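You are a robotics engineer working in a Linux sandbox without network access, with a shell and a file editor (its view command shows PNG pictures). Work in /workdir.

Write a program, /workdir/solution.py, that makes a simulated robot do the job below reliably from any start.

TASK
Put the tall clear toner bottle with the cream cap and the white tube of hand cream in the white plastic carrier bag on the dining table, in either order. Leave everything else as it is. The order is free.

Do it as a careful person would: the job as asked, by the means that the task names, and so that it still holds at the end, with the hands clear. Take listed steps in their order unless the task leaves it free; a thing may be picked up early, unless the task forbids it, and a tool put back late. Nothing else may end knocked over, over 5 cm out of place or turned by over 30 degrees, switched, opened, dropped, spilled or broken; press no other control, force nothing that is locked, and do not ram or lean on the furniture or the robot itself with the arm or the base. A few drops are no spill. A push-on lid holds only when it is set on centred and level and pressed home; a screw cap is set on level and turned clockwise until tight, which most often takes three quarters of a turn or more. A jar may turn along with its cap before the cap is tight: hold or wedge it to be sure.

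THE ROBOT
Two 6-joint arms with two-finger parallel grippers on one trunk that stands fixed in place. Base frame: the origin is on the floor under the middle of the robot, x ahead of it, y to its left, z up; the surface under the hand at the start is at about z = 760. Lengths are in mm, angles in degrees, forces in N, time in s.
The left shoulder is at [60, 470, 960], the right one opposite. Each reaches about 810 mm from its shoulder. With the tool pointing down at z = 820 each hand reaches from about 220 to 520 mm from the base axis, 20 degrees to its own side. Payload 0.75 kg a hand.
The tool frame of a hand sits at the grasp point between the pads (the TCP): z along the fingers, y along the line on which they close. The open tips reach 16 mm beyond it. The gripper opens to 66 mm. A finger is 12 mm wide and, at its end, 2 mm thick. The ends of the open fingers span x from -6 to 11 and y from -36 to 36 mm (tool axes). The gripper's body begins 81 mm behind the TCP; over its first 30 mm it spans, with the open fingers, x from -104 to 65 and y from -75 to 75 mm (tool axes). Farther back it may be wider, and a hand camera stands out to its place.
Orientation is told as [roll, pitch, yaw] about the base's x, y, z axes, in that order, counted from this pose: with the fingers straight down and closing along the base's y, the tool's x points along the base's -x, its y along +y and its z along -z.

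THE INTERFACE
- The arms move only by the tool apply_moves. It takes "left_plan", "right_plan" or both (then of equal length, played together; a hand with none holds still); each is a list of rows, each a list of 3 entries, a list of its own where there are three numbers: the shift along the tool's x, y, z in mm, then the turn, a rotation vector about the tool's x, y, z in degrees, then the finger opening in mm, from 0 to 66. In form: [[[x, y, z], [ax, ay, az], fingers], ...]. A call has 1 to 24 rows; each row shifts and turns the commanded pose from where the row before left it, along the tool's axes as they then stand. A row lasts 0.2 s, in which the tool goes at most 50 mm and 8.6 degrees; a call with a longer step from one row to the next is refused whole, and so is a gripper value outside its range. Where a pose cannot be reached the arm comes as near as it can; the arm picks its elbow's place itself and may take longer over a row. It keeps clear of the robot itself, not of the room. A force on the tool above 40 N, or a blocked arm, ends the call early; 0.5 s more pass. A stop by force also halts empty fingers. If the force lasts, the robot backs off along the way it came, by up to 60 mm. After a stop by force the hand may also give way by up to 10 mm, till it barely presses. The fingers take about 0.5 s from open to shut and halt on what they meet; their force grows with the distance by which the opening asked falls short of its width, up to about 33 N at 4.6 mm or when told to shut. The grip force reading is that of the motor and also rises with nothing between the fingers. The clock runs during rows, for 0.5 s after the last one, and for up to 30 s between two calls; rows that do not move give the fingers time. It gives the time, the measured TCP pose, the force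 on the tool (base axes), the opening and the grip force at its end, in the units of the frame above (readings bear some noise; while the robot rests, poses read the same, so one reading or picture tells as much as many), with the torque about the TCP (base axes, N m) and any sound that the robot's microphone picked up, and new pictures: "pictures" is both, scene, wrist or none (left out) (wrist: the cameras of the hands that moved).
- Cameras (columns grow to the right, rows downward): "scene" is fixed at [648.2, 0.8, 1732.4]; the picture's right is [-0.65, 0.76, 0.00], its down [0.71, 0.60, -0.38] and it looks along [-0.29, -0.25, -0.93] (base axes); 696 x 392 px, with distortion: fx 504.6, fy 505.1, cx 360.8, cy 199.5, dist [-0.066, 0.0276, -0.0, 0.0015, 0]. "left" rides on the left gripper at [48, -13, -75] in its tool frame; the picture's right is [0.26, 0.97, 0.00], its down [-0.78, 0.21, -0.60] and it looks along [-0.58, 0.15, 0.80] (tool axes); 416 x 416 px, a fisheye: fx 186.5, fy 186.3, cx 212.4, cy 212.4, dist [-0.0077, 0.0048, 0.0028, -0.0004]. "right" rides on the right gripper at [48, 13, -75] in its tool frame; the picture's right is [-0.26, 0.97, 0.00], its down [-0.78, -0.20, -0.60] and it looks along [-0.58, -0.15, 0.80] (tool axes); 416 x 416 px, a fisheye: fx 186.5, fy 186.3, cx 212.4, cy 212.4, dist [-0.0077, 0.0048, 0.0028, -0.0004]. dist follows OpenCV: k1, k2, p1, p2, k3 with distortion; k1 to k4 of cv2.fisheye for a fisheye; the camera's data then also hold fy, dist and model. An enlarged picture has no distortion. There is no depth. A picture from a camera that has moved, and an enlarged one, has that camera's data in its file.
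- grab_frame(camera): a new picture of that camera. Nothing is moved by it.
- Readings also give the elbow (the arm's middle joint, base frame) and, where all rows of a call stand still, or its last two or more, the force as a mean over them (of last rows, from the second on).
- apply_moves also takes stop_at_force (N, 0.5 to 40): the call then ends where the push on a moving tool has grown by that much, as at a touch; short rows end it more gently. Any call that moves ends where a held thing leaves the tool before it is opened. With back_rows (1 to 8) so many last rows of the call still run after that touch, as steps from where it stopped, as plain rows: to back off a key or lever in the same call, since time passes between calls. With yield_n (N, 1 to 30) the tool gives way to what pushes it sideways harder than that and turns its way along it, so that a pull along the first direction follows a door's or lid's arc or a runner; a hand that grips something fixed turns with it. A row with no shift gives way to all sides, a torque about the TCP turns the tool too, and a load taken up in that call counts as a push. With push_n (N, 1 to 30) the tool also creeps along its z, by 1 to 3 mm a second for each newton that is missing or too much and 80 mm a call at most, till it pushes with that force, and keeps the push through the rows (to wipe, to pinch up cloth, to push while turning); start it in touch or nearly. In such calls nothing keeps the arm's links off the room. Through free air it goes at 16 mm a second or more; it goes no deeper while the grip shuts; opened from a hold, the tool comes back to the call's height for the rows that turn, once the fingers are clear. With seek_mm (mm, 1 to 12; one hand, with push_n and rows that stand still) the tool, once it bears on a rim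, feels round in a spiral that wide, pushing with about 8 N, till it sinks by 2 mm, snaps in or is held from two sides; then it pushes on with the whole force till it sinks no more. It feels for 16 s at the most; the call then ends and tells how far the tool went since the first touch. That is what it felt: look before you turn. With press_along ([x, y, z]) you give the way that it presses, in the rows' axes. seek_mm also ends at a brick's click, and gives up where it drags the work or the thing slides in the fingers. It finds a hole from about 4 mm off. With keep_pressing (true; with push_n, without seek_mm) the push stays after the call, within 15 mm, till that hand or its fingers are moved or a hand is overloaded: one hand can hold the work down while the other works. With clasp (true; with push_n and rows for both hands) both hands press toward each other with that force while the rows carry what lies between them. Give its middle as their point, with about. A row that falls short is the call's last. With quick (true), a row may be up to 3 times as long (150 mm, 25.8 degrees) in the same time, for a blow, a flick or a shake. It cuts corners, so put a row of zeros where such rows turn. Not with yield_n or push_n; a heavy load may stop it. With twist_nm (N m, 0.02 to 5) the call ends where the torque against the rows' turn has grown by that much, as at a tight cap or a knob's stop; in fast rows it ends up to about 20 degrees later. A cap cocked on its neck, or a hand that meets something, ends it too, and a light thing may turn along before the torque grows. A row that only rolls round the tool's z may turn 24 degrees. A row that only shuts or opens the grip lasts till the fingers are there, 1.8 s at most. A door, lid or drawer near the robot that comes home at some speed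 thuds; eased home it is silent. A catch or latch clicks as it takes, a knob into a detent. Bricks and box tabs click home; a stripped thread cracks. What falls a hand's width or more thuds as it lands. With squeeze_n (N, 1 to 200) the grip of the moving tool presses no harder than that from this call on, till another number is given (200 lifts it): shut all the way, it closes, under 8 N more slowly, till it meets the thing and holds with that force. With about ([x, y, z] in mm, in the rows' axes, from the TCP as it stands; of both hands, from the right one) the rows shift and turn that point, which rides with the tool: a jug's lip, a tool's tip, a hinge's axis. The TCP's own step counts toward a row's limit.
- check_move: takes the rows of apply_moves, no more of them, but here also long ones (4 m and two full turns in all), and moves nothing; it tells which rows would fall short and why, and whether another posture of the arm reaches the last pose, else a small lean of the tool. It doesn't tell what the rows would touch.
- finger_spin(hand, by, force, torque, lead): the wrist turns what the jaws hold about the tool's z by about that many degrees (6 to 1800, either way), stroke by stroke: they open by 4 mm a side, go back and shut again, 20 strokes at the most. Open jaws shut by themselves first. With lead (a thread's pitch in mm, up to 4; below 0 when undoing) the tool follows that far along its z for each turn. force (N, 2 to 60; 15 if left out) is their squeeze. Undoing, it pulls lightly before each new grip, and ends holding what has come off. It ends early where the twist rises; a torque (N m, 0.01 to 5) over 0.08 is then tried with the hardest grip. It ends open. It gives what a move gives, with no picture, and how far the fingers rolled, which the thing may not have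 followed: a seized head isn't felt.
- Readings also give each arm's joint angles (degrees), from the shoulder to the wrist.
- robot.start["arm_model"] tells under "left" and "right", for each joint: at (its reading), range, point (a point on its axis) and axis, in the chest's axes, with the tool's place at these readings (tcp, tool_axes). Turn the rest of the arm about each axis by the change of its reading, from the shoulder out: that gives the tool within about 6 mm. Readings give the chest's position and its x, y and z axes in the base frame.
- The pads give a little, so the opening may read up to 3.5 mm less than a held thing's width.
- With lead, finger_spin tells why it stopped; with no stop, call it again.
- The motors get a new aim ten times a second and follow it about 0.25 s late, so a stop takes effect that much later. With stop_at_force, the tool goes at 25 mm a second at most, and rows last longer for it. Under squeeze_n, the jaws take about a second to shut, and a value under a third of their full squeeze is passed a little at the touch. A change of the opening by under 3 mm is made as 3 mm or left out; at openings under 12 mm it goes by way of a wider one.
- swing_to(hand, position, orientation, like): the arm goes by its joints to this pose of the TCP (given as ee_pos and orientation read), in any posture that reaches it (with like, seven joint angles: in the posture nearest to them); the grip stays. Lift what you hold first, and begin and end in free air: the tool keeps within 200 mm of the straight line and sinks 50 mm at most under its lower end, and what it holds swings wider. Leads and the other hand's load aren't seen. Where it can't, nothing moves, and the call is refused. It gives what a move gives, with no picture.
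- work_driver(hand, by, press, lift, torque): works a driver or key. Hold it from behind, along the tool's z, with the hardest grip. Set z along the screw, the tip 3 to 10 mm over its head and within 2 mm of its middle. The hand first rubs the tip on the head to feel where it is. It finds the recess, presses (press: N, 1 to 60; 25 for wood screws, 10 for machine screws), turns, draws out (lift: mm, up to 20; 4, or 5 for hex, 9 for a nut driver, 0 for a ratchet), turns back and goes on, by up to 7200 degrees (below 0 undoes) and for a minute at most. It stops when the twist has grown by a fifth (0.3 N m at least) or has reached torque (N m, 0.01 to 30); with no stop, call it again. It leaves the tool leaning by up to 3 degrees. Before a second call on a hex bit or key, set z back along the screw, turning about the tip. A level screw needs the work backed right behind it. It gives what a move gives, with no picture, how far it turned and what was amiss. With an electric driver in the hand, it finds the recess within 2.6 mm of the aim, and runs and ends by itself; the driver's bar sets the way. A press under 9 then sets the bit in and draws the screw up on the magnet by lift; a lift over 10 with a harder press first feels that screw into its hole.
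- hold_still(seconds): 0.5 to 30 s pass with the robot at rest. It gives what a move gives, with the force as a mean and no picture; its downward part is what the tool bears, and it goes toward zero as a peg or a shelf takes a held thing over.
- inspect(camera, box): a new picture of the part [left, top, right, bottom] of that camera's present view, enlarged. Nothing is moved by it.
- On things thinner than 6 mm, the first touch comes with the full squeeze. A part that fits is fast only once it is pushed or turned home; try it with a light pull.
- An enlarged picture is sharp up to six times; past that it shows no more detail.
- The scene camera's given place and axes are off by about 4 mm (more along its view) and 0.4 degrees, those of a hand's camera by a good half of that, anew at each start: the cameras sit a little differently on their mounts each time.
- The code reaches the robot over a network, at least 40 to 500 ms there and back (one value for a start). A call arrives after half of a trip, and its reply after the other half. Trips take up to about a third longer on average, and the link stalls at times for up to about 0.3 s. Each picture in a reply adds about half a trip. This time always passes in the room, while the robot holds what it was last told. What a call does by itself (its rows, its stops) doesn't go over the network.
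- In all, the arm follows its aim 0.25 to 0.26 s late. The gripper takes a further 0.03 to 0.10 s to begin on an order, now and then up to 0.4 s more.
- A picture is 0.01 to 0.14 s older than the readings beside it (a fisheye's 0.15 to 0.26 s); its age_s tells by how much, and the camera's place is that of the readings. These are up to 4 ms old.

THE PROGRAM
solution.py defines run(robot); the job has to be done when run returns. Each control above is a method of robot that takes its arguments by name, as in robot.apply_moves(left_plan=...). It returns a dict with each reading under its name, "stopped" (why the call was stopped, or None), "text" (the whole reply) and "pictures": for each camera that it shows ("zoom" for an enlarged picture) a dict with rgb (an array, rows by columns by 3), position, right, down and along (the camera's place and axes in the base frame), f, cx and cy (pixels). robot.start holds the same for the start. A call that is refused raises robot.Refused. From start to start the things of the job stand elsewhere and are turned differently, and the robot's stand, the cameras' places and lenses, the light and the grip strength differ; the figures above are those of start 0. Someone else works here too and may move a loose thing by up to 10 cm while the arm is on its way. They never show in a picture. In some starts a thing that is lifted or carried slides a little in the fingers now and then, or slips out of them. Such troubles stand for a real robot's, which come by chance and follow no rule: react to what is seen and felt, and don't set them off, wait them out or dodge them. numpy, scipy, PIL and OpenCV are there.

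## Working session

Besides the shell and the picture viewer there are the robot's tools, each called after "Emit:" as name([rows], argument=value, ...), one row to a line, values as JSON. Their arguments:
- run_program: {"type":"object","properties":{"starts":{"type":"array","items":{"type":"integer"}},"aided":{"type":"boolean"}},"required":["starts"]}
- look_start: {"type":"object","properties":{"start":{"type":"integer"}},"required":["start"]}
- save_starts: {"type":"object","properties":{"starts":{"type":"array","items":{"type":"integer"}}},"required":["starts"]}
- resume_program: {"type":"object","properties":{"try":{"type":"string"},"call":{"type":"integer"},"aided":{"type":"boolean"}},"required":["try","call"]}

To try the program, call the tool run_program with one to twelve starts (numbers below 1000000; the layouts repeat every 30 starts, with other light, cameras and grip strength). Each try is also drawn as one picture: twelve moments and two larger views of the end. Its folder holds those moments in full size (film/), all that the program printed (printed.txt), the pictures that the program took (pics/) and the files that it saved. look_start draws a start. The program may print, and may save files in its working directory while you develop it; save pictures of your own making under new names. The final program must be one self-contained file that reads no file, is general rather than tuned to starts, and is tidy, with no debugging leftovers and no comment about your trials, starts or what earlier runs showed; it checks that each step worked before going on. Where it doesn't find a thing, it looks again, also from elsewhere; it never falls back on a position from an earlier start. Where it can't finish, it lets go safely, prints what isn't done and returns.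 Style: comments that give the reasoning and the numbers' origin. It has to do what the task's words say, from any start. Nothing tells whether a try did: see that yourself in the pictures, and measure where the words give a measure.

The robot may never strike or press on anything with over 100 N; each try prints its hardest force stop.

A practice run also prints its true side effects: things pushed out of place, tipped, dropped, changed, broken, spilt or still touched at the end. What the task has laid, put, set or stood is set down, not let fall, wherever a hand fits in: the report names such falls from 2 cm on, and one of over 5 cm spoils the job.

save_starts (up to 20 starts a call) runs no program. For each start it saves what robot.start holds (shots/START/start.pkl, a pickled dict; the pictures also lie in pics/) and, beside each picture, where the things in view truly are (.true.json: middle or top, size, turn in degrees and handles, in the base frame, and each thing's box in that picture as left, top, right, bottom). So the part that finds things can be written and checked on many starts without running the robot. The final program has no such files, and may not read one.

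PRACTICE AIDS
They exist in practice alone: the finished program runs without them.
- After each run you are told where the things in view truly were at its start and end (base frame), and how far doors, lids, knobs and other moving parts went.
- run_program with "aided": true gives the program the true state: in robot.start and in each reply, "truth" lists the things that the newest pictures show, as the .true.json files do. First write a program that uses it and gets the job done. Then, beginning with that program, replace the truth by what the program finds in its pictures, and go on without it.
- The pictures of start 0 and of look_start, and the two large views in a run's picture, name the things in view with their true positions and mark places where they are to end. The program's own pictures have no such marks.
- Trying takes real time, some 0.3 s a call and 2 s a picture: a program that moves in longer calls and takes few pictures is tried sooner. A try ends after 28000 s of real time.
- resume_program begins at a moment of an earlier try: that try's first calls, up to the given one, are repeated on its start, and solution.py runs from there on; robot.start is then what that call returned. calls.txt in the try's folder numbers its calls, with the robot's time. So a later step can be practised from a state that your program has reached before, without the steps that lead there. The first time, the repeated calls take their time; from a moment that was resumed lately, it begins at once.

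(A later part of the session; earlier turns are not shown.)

```bash
cd /workdir; cat dev/p6_bag.py dev/x_exp.py dev/mk.sh; cat dev/core0.py | head -150; tail -30 solution.py
```

```text
# -------------------------------------------------------------------------------- the bag

BAG_MIDDLE, BAG_HALF, BAG_HEIGHT = np.array([-5.0, 8.0]), np.array([190.0, 160.0]), 95.0
TUNE = {}
# A lane: a point in the mouth and the heading in which the foot is slid in.
LANES = {BOTTLE: ((-42, 0), 100), TUBE: ((-85, 0), 100)}
# Stations on a lane: how far along it the foot is, how high, and the thing's slant.
STATIONS = {BOTTLE: [(15, 150, 40), (25, 44, 40), (70, 38, 30), (110, 34, 22), (135, 31, 14), (135, 27, 1)],
            TUBE: [(15, 140, 35), (25, 40, 35), (55, 32, 25), (80, 28, 15), (85, 23, 4)]}


def laying_poses(arm, shape, held, bag):
    """Tool poses that slide a thing, held at that pose in tool axes, into the bag."""
    point, way = LANES[shape]
    lane = bag @ shift(point, 0) @ turn(Z, way)
    ahead, side = lane[:3, 0], lane[:3, 1] * np.sign(lane[:3, 1] @ (lane[:3, 3] - arm.shoulder))
    in_tool = frame(held[:3, 3], held[:3, 2], Z)
    # The hand stays as upright as its reach allows, so that the fingers keep off the rim.
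    for lean in np.radians(range(0, 46, 3)):
        fingers = side * np.sin(lean) - Z * np.cos(lean)
        poses = [frame(carry(lane, [along, 0, height]),
                       Z * np.sin(np.radians(slant)) - ahead * np.cos(np.radians(slant)), fingers)
                 @ inverse(in_tool) for along, height, slant in STATIONS[shape]]
        if posture_cost(arm, poses) < np.inf:
            return poses
    return None
import pickle
np.set_printoptions(precision=1, suppress=True, linewidth=160)
import sys; 
def tpose(T, sh):
    t = T[sh.name]
    if sh is BOTTLE and 'toner bottle cap' in T:
        a = unit(np.array(T['toner bottle cap']['centre']) - t['centre']); return frame(np.array(t['centre']) - 99 * a, a, X if abs(a[0]) < .9 else Y)
    return shift(np.array(t['centre']) - sh.length / 2 * Z) @ turn(Z, t['yaw'])
class Exp:
    def __init__(s, robot):
        s.robot = robot; s.arms = {h: Arm(robot, h) for h in ('left', 'right')}; s.log = []; s.T = {}
        s.pic = s.snap('scene', 'scene')['pictures']['scene']
        s.bag = shift(s.T['plastic carrier bag']['centre'][:2], 760)
    def snap(s, cam, tag, box=None):
        r = s.robot.grab_frame(camera=cam) if box is None else s.robot.inspect(camera=cam, box=box)
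        s.T.update({t['name']: t for t in r['truth']})
        s.log.append((tag, cam, r, {h: a.pose for h, a in s.arms.items()})); pickle.dump(s.log, open('log.pkl', 'wb'))
        return r
    def show(s, tag, arm):
        s.T.update({t['name']: t for t in arm.reply['truth']})
        g = s.T['plastic carrier bag']; o = s.bag[:3, 3] * [1, 1, 0]
        print(tag, 't', arm.reply['t'], 'w', arm.width, 'bag', np.array(g['centre']) - o, g['top_z'], *[f"| {n[:4]} {np.array(s.T[n]['centre']) - o} tilt {s.T[n]['tilt']} yaw {s.T[n]['yaw']}" for n in ('toner bottle', 'hand cream tube')], 'off', (arm.aim - arm.pose)[:3, 3])
    def zoom(s, tag):
        c = s.bag[:3, 3] + [-30, 0, 45]
        v = (np.array([c + [a * 160, b * 150, e * 45] for a in (-1, 1) for b in (-1, 1) for e in (-1, 1)]) - s.pic['position']) @ np.array([s.pic['right'], s.pic['down'], s.pic['along']]).T
        u = v[:, :2] / v[:, 2:] * s.pic['f'] + [s.pic['cx'], s.pic['cy']]
        lo = np.clip(u.min(0), 0, [686, 382]); hi = np.clip(u.max(0), 10, [696, 392])
        s.snap('scene', tag, [int(lo[0]), int(lo[1]), int(hi[0]), int(hi[1])])
    def park(s, arm, things):
        goal = arm.facing(np.array([300, np.sign(arm.shoulder[1]) * 560, 1100]), 0)
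        arm.follow(route(arm, goal, np.zeros((0, 3)), things, s.bag), 45)
    def do(s, sh, others):
        arm = s.arms['right']; P = tpose(s.T, sh)
        oth = [(o, tpose(s.T, o)) for o in others]
        cost, tool = grip_options(arm, sh, P, oth, s.bag, 60)[0]
        print(sh.name, 'cost', cost, 'th', np.degrees(np.arccos(-tool[2, 2])), tool[:3, 3], 'tw', np.degrees(np.arcsin(abs(tool[:3, 1] @ P[:3, 0]))), arm.solve(tool))
        arm.set_fingers(66)
        arm.follow(route(arm, backed(tool, 90), np.zeros((0, 3)), oth + [(sh, P)], s.bag), 40)
        for b in (90, 45, 0):
            arm.reach(backed(tool, b)); s.snap('right', f'{sh.name} back {b}'); s.show(f'back {b} {(arm.pose - backed(tool, b))[:3, 3]}', arm)
        arm.set_fingers(0, squeeze_n=sh.squeeze); s.show('closed', arm)
        P = tpose(s.T, sh)
        held = inverse(arm.pose) @ P
        arm.reach(shift(0, 0, 40) @ tool, tolerance=15); s.snap('right', f'{sh.name} held'); s.show('lifted', arm)
        way = laying_poses(arm, sh, held, s.bag)
        print('lean', np.degrees(np.arccos(-way[-1][2, 2])), arm.solve(way[0]), arm.solve(way[-1]))
        arm.follow(route(arm, way[0], carry(held, sh.skin()), oth, s.bag), 30); s.show('over', arm)
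        for p in way:
            arm.reach(p, tolerance=5, tries=3); s.show(f'station {(arm.pose - p)[:3, 3]}', arm)
        s.snap('right', f'{sh.name} laid')
        arm.set_fingers(arm.width + 14); s.show('open', arm)
        arm.reach(backed(way[-1], 60), tolerance=10, tries=2); s.show('out', arm)
        arm.reach(backed(way[-1], 140), tolerance=20, tries=1); s.show('out', arm)
        s.snap('right', f'{sh.name} after')
        s.park(arm, oth); s.zoom('after'); s.show('parked', arm)
#!/bin/bash
cd /workdir/dev; cat p1_geometry.py p2_shapes.py p4_arm.py p5_plan.py p6_bag.py x_exp.py - > ../solution.py
import numpy as np, cv2, pickle, json, time
from scipy.spatial.transform import Rotation as Ro
np.set_printoptions(precision=1, suppress=True, linewidth=160)
R0 = np.diag([-1.0, 1.0, -1.0])
SH = {'left': np.array([60., 470, 960]), 'right': np.array([60., -470, 960])}
def rot(axis, deg):
    a = np.asarray(axis, float)
    return Ro.from_rotvec(a / np.linalg.norm(a) * np.radians(deg)).as_matrix()
X, Y, Z = np.eye(3)
def pose_of(r, h):
    return np.array(r[h + '_ee_pos'], float), Ro.from_euler('xyz', r[h + '_orientation'], degrees=True).as_matrix() @ R0
def euler_of(R):
    return Ro.from_matrix(R @ R0).as_euler('xyz', degrees=True)
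def tool(az, tilt, roll=0):
    return rot(Z, az) @ rot(Y, -tilt) @ R0 @ rot(Z, roll)
def azim(h, p):
    d = np.asarray(p)[:2] - SH[h][:2]
    return np.degrees(np.arctan2(d[1], d[0]))
def rows_between(p0, Ra, p1, Rb, grip, step=40., turn=7.5):
    rv = Ro.from_matrix(Ra.T @ Rb).as_rotvec()
    n = max(1, int(np.ceil(max(np.linalg.norm(p1 - p0) / step, np.degrees(np.linalg.norm(rv)) / turn))))
    rows = []
    for i in range(n):
        Ri = Ra @ Ro.from_rotvec(rv * i / n).as_matrix()
        rows.append([(Ri.T @ (p1 - p0) / n).tolist(), np.degrees(rv / n).tolist(), grip])
    return rows
class Dev:
    def __init__(s, robot):
        s.robot = robot; s.last = robot.start; s.grip = {'left': 66, 'right': 66}
        s.cmd = {h: pose_of(s.last, h) for h in SH}; s.log = []
    def go(s, h, p, R, from_cmd=True, step=40., **kw):
        p = np.array(p, float)
        p0, Ra = s.cmd[h] if from_cmd else pose_of(s.last, h)
        rows = rows_between(p0, Ra, p, R, s.grip[h], step)
        for i in range(0, len(rows), 24):
            s.last = s.robot.apply_moves(**{h + '_plan': rows[i:i + 24]}, **kw)
            if s.last['stopped']: break
        s.cmd[h] = (p, R)
        q, Q = pose_of(s.last, h)
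        print(h, 'want', p, 'err', q - p, np.degrees(Ro.from_matrix(Q @ R.T).as_rotvec()), 'F', s.last[h + '_wrist_force'], 'J', s.last[h + '_joint angles'], 'w', s.last[h + '_gripper_width'], s.last['stopped'], 't', s.last['t'])
        return s.last
    def snap(s, cam, tag, box=None):
        r = s.robot.grab_frame(camera=cam) if box is None else s.robot.inspect(camera=cam, box=box)
        s.log.append((tag, cam, r, s.last))
        pickle.dump(s.log, open('log.pkl', 'wb'))
        return r
def project(pic, P):
    P = np.asarray(P, float)
    v = (P - pic['position']) @ np.array([pic['right'], pic['down'], pic['along']]).T
    f, fy = pic['f'], pic.get('fy', pic['f'])
    if pic.get('model') == 'fisheye':
        r = np.hypot(v[..., 0], v[..., 1]) + 1e-9; th = np.arctan2(r, v[..., 2]); k = pic['dist']
        s = th * (1 + k[0] * th**2 + k[1] * th**4 + k[2] * th**6 + k[3] * th**8) / r
        x, y = v[..., 0] * s, v[..., 1] * s
    else:
        x, y = v[..., 0] / v[..., 2], v[..., 1] / v[..., 2]
        if 'dist' in pic:
            k1, k2, p1, p2, k3 = pic['dist']; r2 = x * x + y * y; s = 1 + k1 * r2 + k2 * r2**2 + k3 * r2**3
            x, y = x * s + 2 * p1 * x * y + p2 * (r2 + 2 * x * x), y * s + p1 * (r2 + 2 * y * y) + 2 * p2 * x * y
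    return np.stack([f * x + pic['cx'], fy * y + pic['cy']], -1)
def box_round(pic, c, half):
    c = np.array(c, float); half = np.array(half, float)
    u = project(pic, [c + half * [a, b, e] for a in (-1, 1) for b in (-1, 1) for e in (-1, 1)])
    h, w = pic['rgb'].shape[:2]
    lo = np.clip(u.min(0), 0, [w - 10, h - 10]); hi = np.clip(u.max(0), 10, [w, h])
    return [int(lo[0]), int(lo[1]), int(hi[0]), int(hi[1])]
UP = np.array([59.5, 300.]); FORE = 300.; HAND = 199.8
def fk(h, q):
    s = 1 if h == 'right' else -1
    A = rot(Z, s * q[0]) @ rot(Y, q[1]); e = SH[h] + A @ [UP[0], 0, UP[1]]
    B = A @ rot(Y, q[3]); w = e + B @ [0, 0, FORE]
    R = B @ rot(Z, s * q[4]) @ rot(Y, q[5]) @ rot(Z, s * q[6])
    return w + HAND * R[:, 2], R
def ik(h, p, R):
    s = 1 if h == 'right' else -1
    w = p - HAND * R[:, 2] - SH[h]; d = np.linalg.norm(w); L = np.linalg.norm(UP)
    if d > L + FORE - 1: return []
    q1 = np.degrees(np.arctan2(w[1], w[0])); el = np.degrees(np.arctan2(np.hypot(w[0], w[1]), w[2]))
    a = np.degrees(np.arccos((L * L + d * d - FORE**2) / (2 * L * d))); b = np.degrees(np.arccos((FORE**2 + d * d - L * L) / (2 * FORE * d)))
    q2 = el - a - np.degrees(np.arctan2(*UP)); q4 = el + b - q2
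    W = (rot(Z, q1) @ rot(Y, q2 + q4)).T @ R
    q6 = np.degrees(np.arccos(np.clip(W[2, 2], -1, 1))); q5 = np.degrees(np.arctan2(W[1, 2], W[0, 2])); q7 = np.degrees(np.arctan2(W[2, 1], -W[2, 0]))
    wrap = lambda a: (a + 180) % 360 - 180
    return [np.array([s * q1, q2, 0, q4, s * q5, q6, s * q7]), np.array([s * q1, q2, 0, q4, s * wrap(q5 + 180), -q6, s * wrap(q7 + 180)])]
def nearest(h, p, R, q):
    return min(ik(h, np.array(p, float), R), key=lambda c: np.abs(c - q).sum())
def swing(d, h, p, R, like=None):
    q = nearest(h, p, R, np.array(d.last[h + '_joint angles']) * [1, 1, 1, 1, 0, 1, 0] if like is None else like)
    d.last = d.robot.swing_to(hand=h, position=list(map(float, p)), orientation=euler_of(R).tolist(), like=q.tolist())
    d.cmd[h] = (np.array(p, float), R)
    a, Q = pose_of(d.last, h)
    print(h, 'swing', p, q, 'err', a - p, np.degrees(Ro.from_matrix(Q @ R.T).as_rotvec()), 'J', d.last[h + '_joint angles'], d.last['stopped'], 't', d.last['t'])
def grip(d, h, w, **kw):
    d.grip[h] = w
    d.last = d.robot.apply_moves(**{h + '_plan': [[[0, 0, 0], [0, 0, 0], w]] * 3}, **kw)
    print('grip', w, d.last[h + '_gripper_width'], d.last[h + '_grasp_force'], d.last['stopped'])
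def truth(d, show=True):
    r = d.last
    T = {t['name']: t for t in r['truth']}
    if show:
        for n in ('toner bottle', 'toner bottle cap', 'hand cream tube', 'plastic carrier bag'):
            if n in T: print('    ', {k: v for k, v in T[n].items() if k not in ('size', 'box')})
    return T
def unit(v): v = np.asarray(v, float); return v / np.linalg.norm(v)
def frame_for(u_tool, a, zwant):
    """tool orientation that lays the held axis along a, with tool z as near zwant as possible"""
    def basis(u, z):
        e = unit(z - (z @ u) * u); return np.array([u, e, np.cross(u, e)]).T
    return basis(unit(a), unit(zwant)) @ basis(unit(u_tool), Z).T
def go_true(d, h, p, R, n=2, step=15, tol=4):
    p = np.array(p, float)
    q, Q = pose_of(d.last, h); c, C = d.cmd[h]
    off = c - q; dR = C @ Q.T
    d.go(h, p + off * [0, 0, 1] * 0.5, R, step=step)
    for i in range(n):
        q, Q = pose_of(d.last, h); c, C = d.cmd[h]
        if np.linalg.norm(q - p) < tol: break
        d.go(h, c + (p - q), R @ Q.T @ C, step=step)
    print('   reached', pose_of(d.last, h)[0] - p)
        arm.follow(route(arm, goal, np.zeros((0, 3)), things, s.bag), 45)
    def do(s, sh, others):
        arm = s.arms['right']; P = tpose(s.T, sh)
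        oth = [(o, tpose(s.T, o)) for o in others]
        cost, tool = grip_options(arm, sh, P, oth, s.bag, 60)[0]
        print(sh.name, 'cost', cost, 'th', np.degrees(np.arccos(-tool[2, 2])), tool[:3, 3], 'tw', np.degrees(np.arcsin(abs(tool[:3, 1] @ P[:3, 0]))), arm.solve(tool))
        arm.set_fingers(66)
        arm.follow(route(arm, backed(tool, 90), np.zeros((0, 3)), oth + [(sh, P)], s.bag), 40)
        for b in (90, 45, 0):
            arm.reach(backed(tool, b)); s.snap('right', f'{sh.name} back {b}'); s.show(f'back {b} {(arm.pose - backed(tool, b))[:3, 3]}', arm)
        arm.set_fingers(0, squeeze_n=sh.squeeze); s.show('closed', arm)
        P = tpose(s.T, sh)
        held = inverse(arm.pose) @ P
        arm.reach(shift(0, 0, 40) @ tool, tolerance=15); s.snap('right', f'{sh.name} held'); s.show('lifted', arm)
        way = laying_poses(arm, sh, held, s.bag)
        print('lean', np.degrees(np.arccos(-way[-1][2, 2])), arm.solve(way[0]), arm.solve(way[-1]))
        arm.follow(route(arm, way[0], carry(held, sh.skin()), oth, s.bag), 30); s.show('over', arm)
        for p in way:
            arm.reach(p, tolerance=5, tries=3); s.show(f'station {(arm.pose - p)[:3, 3]}', arm)
        s.snap('right', f'{sh.name} laid')
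        arm.set_fingers(arm.width + 14); s.show('open', arm)
        arm.reach(backed(way[-1], 60), tolerance=10, tries=2); s.show('out', arm)
        arm.reach(backed(way[-1], 140), tolerance=20, tries=1); s.show('out', arm)
        s.snap('right', f'{sh.name} after')
        s.park(arm, oth); s.zoom('after'); s.show('parked', arm)
def run(robot):
    e = Exp(robot)
    for a in e.arms.values(): e.park(a, [(sh, tpose(e.T, sh)) for sh in (BOTTLE, TUBE) if sh.name in e.T])
    e.snap('scene', 'scene')
    e.do(TUBE, [BOTTLE]); e.do(BOTTLE, [])
```

```bash
cd /workdir; cat > tmp/v1.py <<'EOF'
import pickle, sys, numpy as np, cv2
sys.path.insert(0,'tmp')
from mont import mont
ims=[]
for s in [0,4,6,8,10,12,13,14,18,22,23,24]:
    L=pickle.load(open(f'runs/005_start{s}/log.pkl','rb'))
    for tag,cam,r,last in L:
        if tag=='scene':
            ims.append(r['pictures']['scene']['rgb'])
    if s==0:
        print([(t,c,list(r['pictures'].keys())) for t,c,r,l in L])
        p=L[0][2]['pictures']['scene']; print({k:(v if k!='rgb' else v.shape) for k,v in p.items()})
        p=L[1][2]['pictures']['zoom']; print({k:(v if k!='rgb' else v.shape) for k,v in p.items()})
        for t in L[0][2]['truth']: print(t)
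rows=[np.hstack(ims[i:i+3]) for i in range(0,12,3)]
cv2.imwrite('tmp/a.png',cv2.cvtColor(np.vstack(rows),cv2.COLOR_RGB2BGR))
EOF
python3 tmp/v1.py; cat tmp/mont.py
```

```text
[('scene', 'scene', ['scene']), ('bag', 'scene', ['zoom']), ('mouth', 'scene', ['zoom']), ('bottle', 'scene', ['zoom']), ('tube', 'scene', ['zoom'])]
{'position': array([6.4820e+02, 8.0000e-01, 1.7324e+03]), 'right': array([-0.6473,  0.7622,  0.    ]), 'down': array([ 0.7052,  0.5988, -0.3796]), 'along': array([-0.2894, -0.2457, -0.9251]), 'f': 504.6, 'cx': 360.8, 'cy': 199.5, 'fy': 505.1, 'dist': array([-0.066 ,  0.0276, -0.    ,  0.0015,  0.    ]), 'model': 'radial', 'age_s': 0.104, 'rgb': (392, 696, 3)}
{'position': array([6.4820e+02, 8.0000e-01, 1.7324e+03]), 'right': array([-0.6473,  0.7622,  0.    ]), 'down': array([ 0.7052,  0.5988, -0.3796]), 'along': array([-0.2894, -0.2457, -0.9251]), 'f': 910.8, 'cx': 588.0, 'cy': 33.8, 'age_s': 0.051, 'rgb': (390, 696, 3)}
{'name': 'toner bottle', 'centre': [396.0, -16.0, 859.0], 'size': [48.0, 48.0, 198.0], 'yaw': 67.0, 'tilt': 0, 'foot_top_z': [760.0, 958.0]}
{'name': 'plastic carrier bag', 'centre': [644.0, -297.0, 806.0], 'corners': [[787.0, -384.0, 817.0], [773.0, -158.0, 831.0], [510.0, -191.0, 831.0], [514.0, -412.0, 801.0]], 'top_z': 860.0}
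{'name': 'hand cream tube', 'centre': [424.0, -142.0, 830.0], 'size': [62.0, 40.0, 140.0], 'yaw': -74.0, 'tilt': 0, 'foot_top_z': [760.0, 900.0]}
import sys, cv2, numpy as np
def mont(files, out, cols=3, scale=1.0, gain=1.0):
    ims=[cv2.imread(f) if isinstance(f,str) else f for f in files]
    h=max(i.shape[0] for i in ims); w=max(i.shape[1] for i in ims)
    rows=(len(ims)+cols-1)//cols
    M=np.zeros((rows*h,cols*w,3),np.uint8)
    for k,i in enumerate(ims):
        i=np.clip(i*float(gain),0,255).astype(np.uint8)
        if isinstance(files[k],str): cv2.putText(i,files[k].split('/')[-1][:-4],(3,14),0,0.5,(0,255,255),1)
        M[k//cols*h:k//cols*h+i.shape[0],k%cols*w:k%cols*w+i.shape[1]]=i
    if scale!=1: M=cv2.resize(M,None,fx=scale,fy=scale,interpolation=cv2.INTER_CUBIC if scale>1 else cv2.INTER_AREA)
    cv2.imwrite(out,M)
if __name__=='__main__':
    mont(sys.argv[5:],sys.argv[1],int(sys.argv[2]),float(sys.argv[3]),float(sys.argv[4]))
```

View /workdir/tmp/a.png

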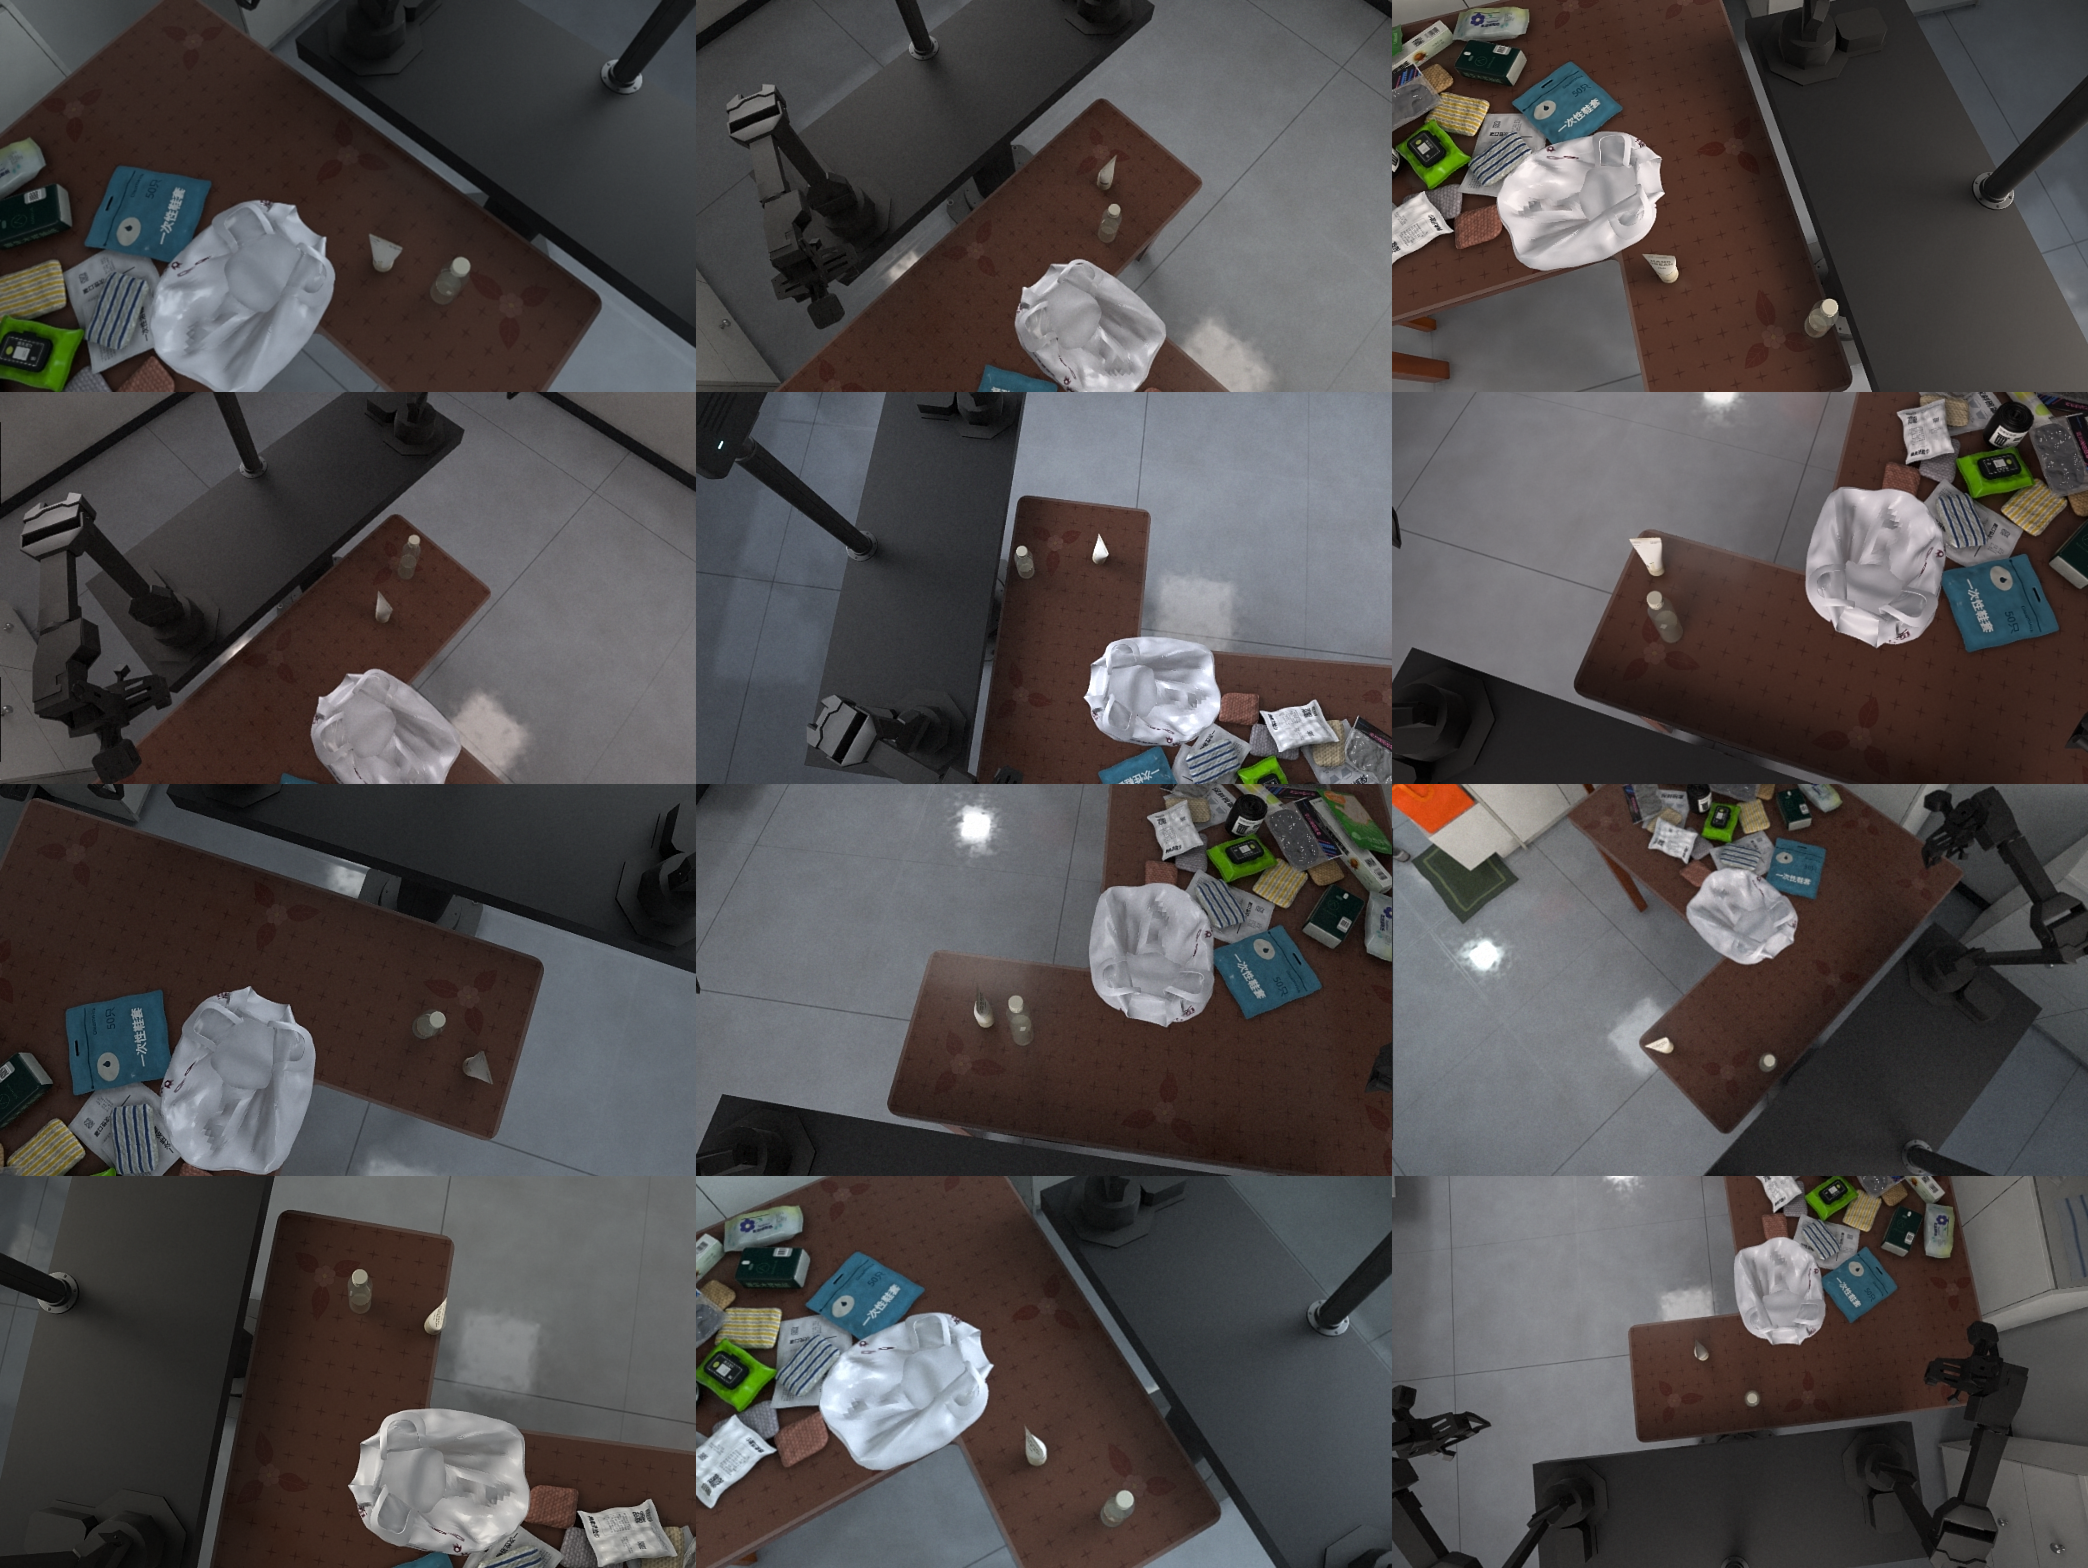

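```bash
cd /workdir; cat > tmp/v2.py <<'EOF'
import pickle, sys, numpy as np, cv2
ims=[]
for s in [0,4,6,8,10,12,13,14,18,22,23,24]:
    L=pickle.load(open(f'runs/005_start{s}/log.pkl','rb'))
    for tag,cam,r,last in L:
        if tag in('bottle','tube'):
            im=r['pictures']['zoom']['rgb']; ims.append(im[:,348-170:348+170][:390])
rows=[np.hstack(ims[i:i+6]) for i in range(0,24,6)]
cv2.imwrite('tmp/a.png',cv2.cvtColor(np.vstack(rows),cv2.COLOR_RGB2BGR))
ims=[]
for s in [7,10,17]:
    L=pickle.load(open(f'runs/009_start{s}/log.pkl','rb'))
    print(s,[(t,c) for t,c,r,l in L])
    for tag,cam,r,last in L:
        if cam=='right' and ('back' in tag or 'held' in tag): ims.append(r['pictures']['right']['rgb'])
while len(ims)%4: ims.append(ims[0]*0)
rows=[np.hstack(ims[i:i+4]) for i in range(0,len(ims),4)]
cv2.imwrite('tmp/b.png',cv2.cvtColor(np.vstack(rows),cv2.COLOR_RGB2BGR))
EOF
python3 tmp/v2.py
```

```text
7 [('scene', 'scene'), ('scene', 'scene'), ('hand cream tube back 90', 'right'), ('hand cream tube back 45', 'right'), ('hand cream tube back 0', 'right'), ('hand cream tube held', 'right'), ('hand cream tube laid', 'right'), ('hand cream tube after', 'right'), ('after', 'scene'), ('toner bottle back 90', 'right'), ('toner bottle back 45', 'right'), ('toner bottle back 0', 'right'), ('toner bottle held', 'right'), ('toner bottle laid', 'right'), ('toner bottle after', 'right'), ('after', 'scene')]
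10 [('scene', 'scene'), ('scene', 'scene'), ('hand cream tube back 90', 'right'), ('hand cream tube back 45', 'right'), ('hand cream tube back 0', 'right'), ('hand cream tube held', 'right'), ('hand cream tube laid', 'right'), ('hand cream tube after', 'right'), ('after', 'scene'), ('toner bottle back 90', 'right'), ('toner bottle back 45', 'right'), ('toner bottle back 0', 'right'), ('toner bottle held', 'right'), ('toner bottle laid', 'right'), ('toner bottle after', 'right'), ('after', 'scene')]
17 [('scene', 'scene'), ('scene', 'scene'), ('hand cream tube back 90', 'right'), ('hand cream tube back 45', 'right'), ('hand cream tube back 0', 'right'), ('hand cream tube held', 'right'), ('hand cream tube laid', 'right'), ('hand cream tube after', 'right'), ('after', 'scene'), ('toner bottle back 90', 'right'), ('toner bottle back 45', 'right'), ('toner bottle back 0', 'right'), ('toner bottle held', 'right')]
```

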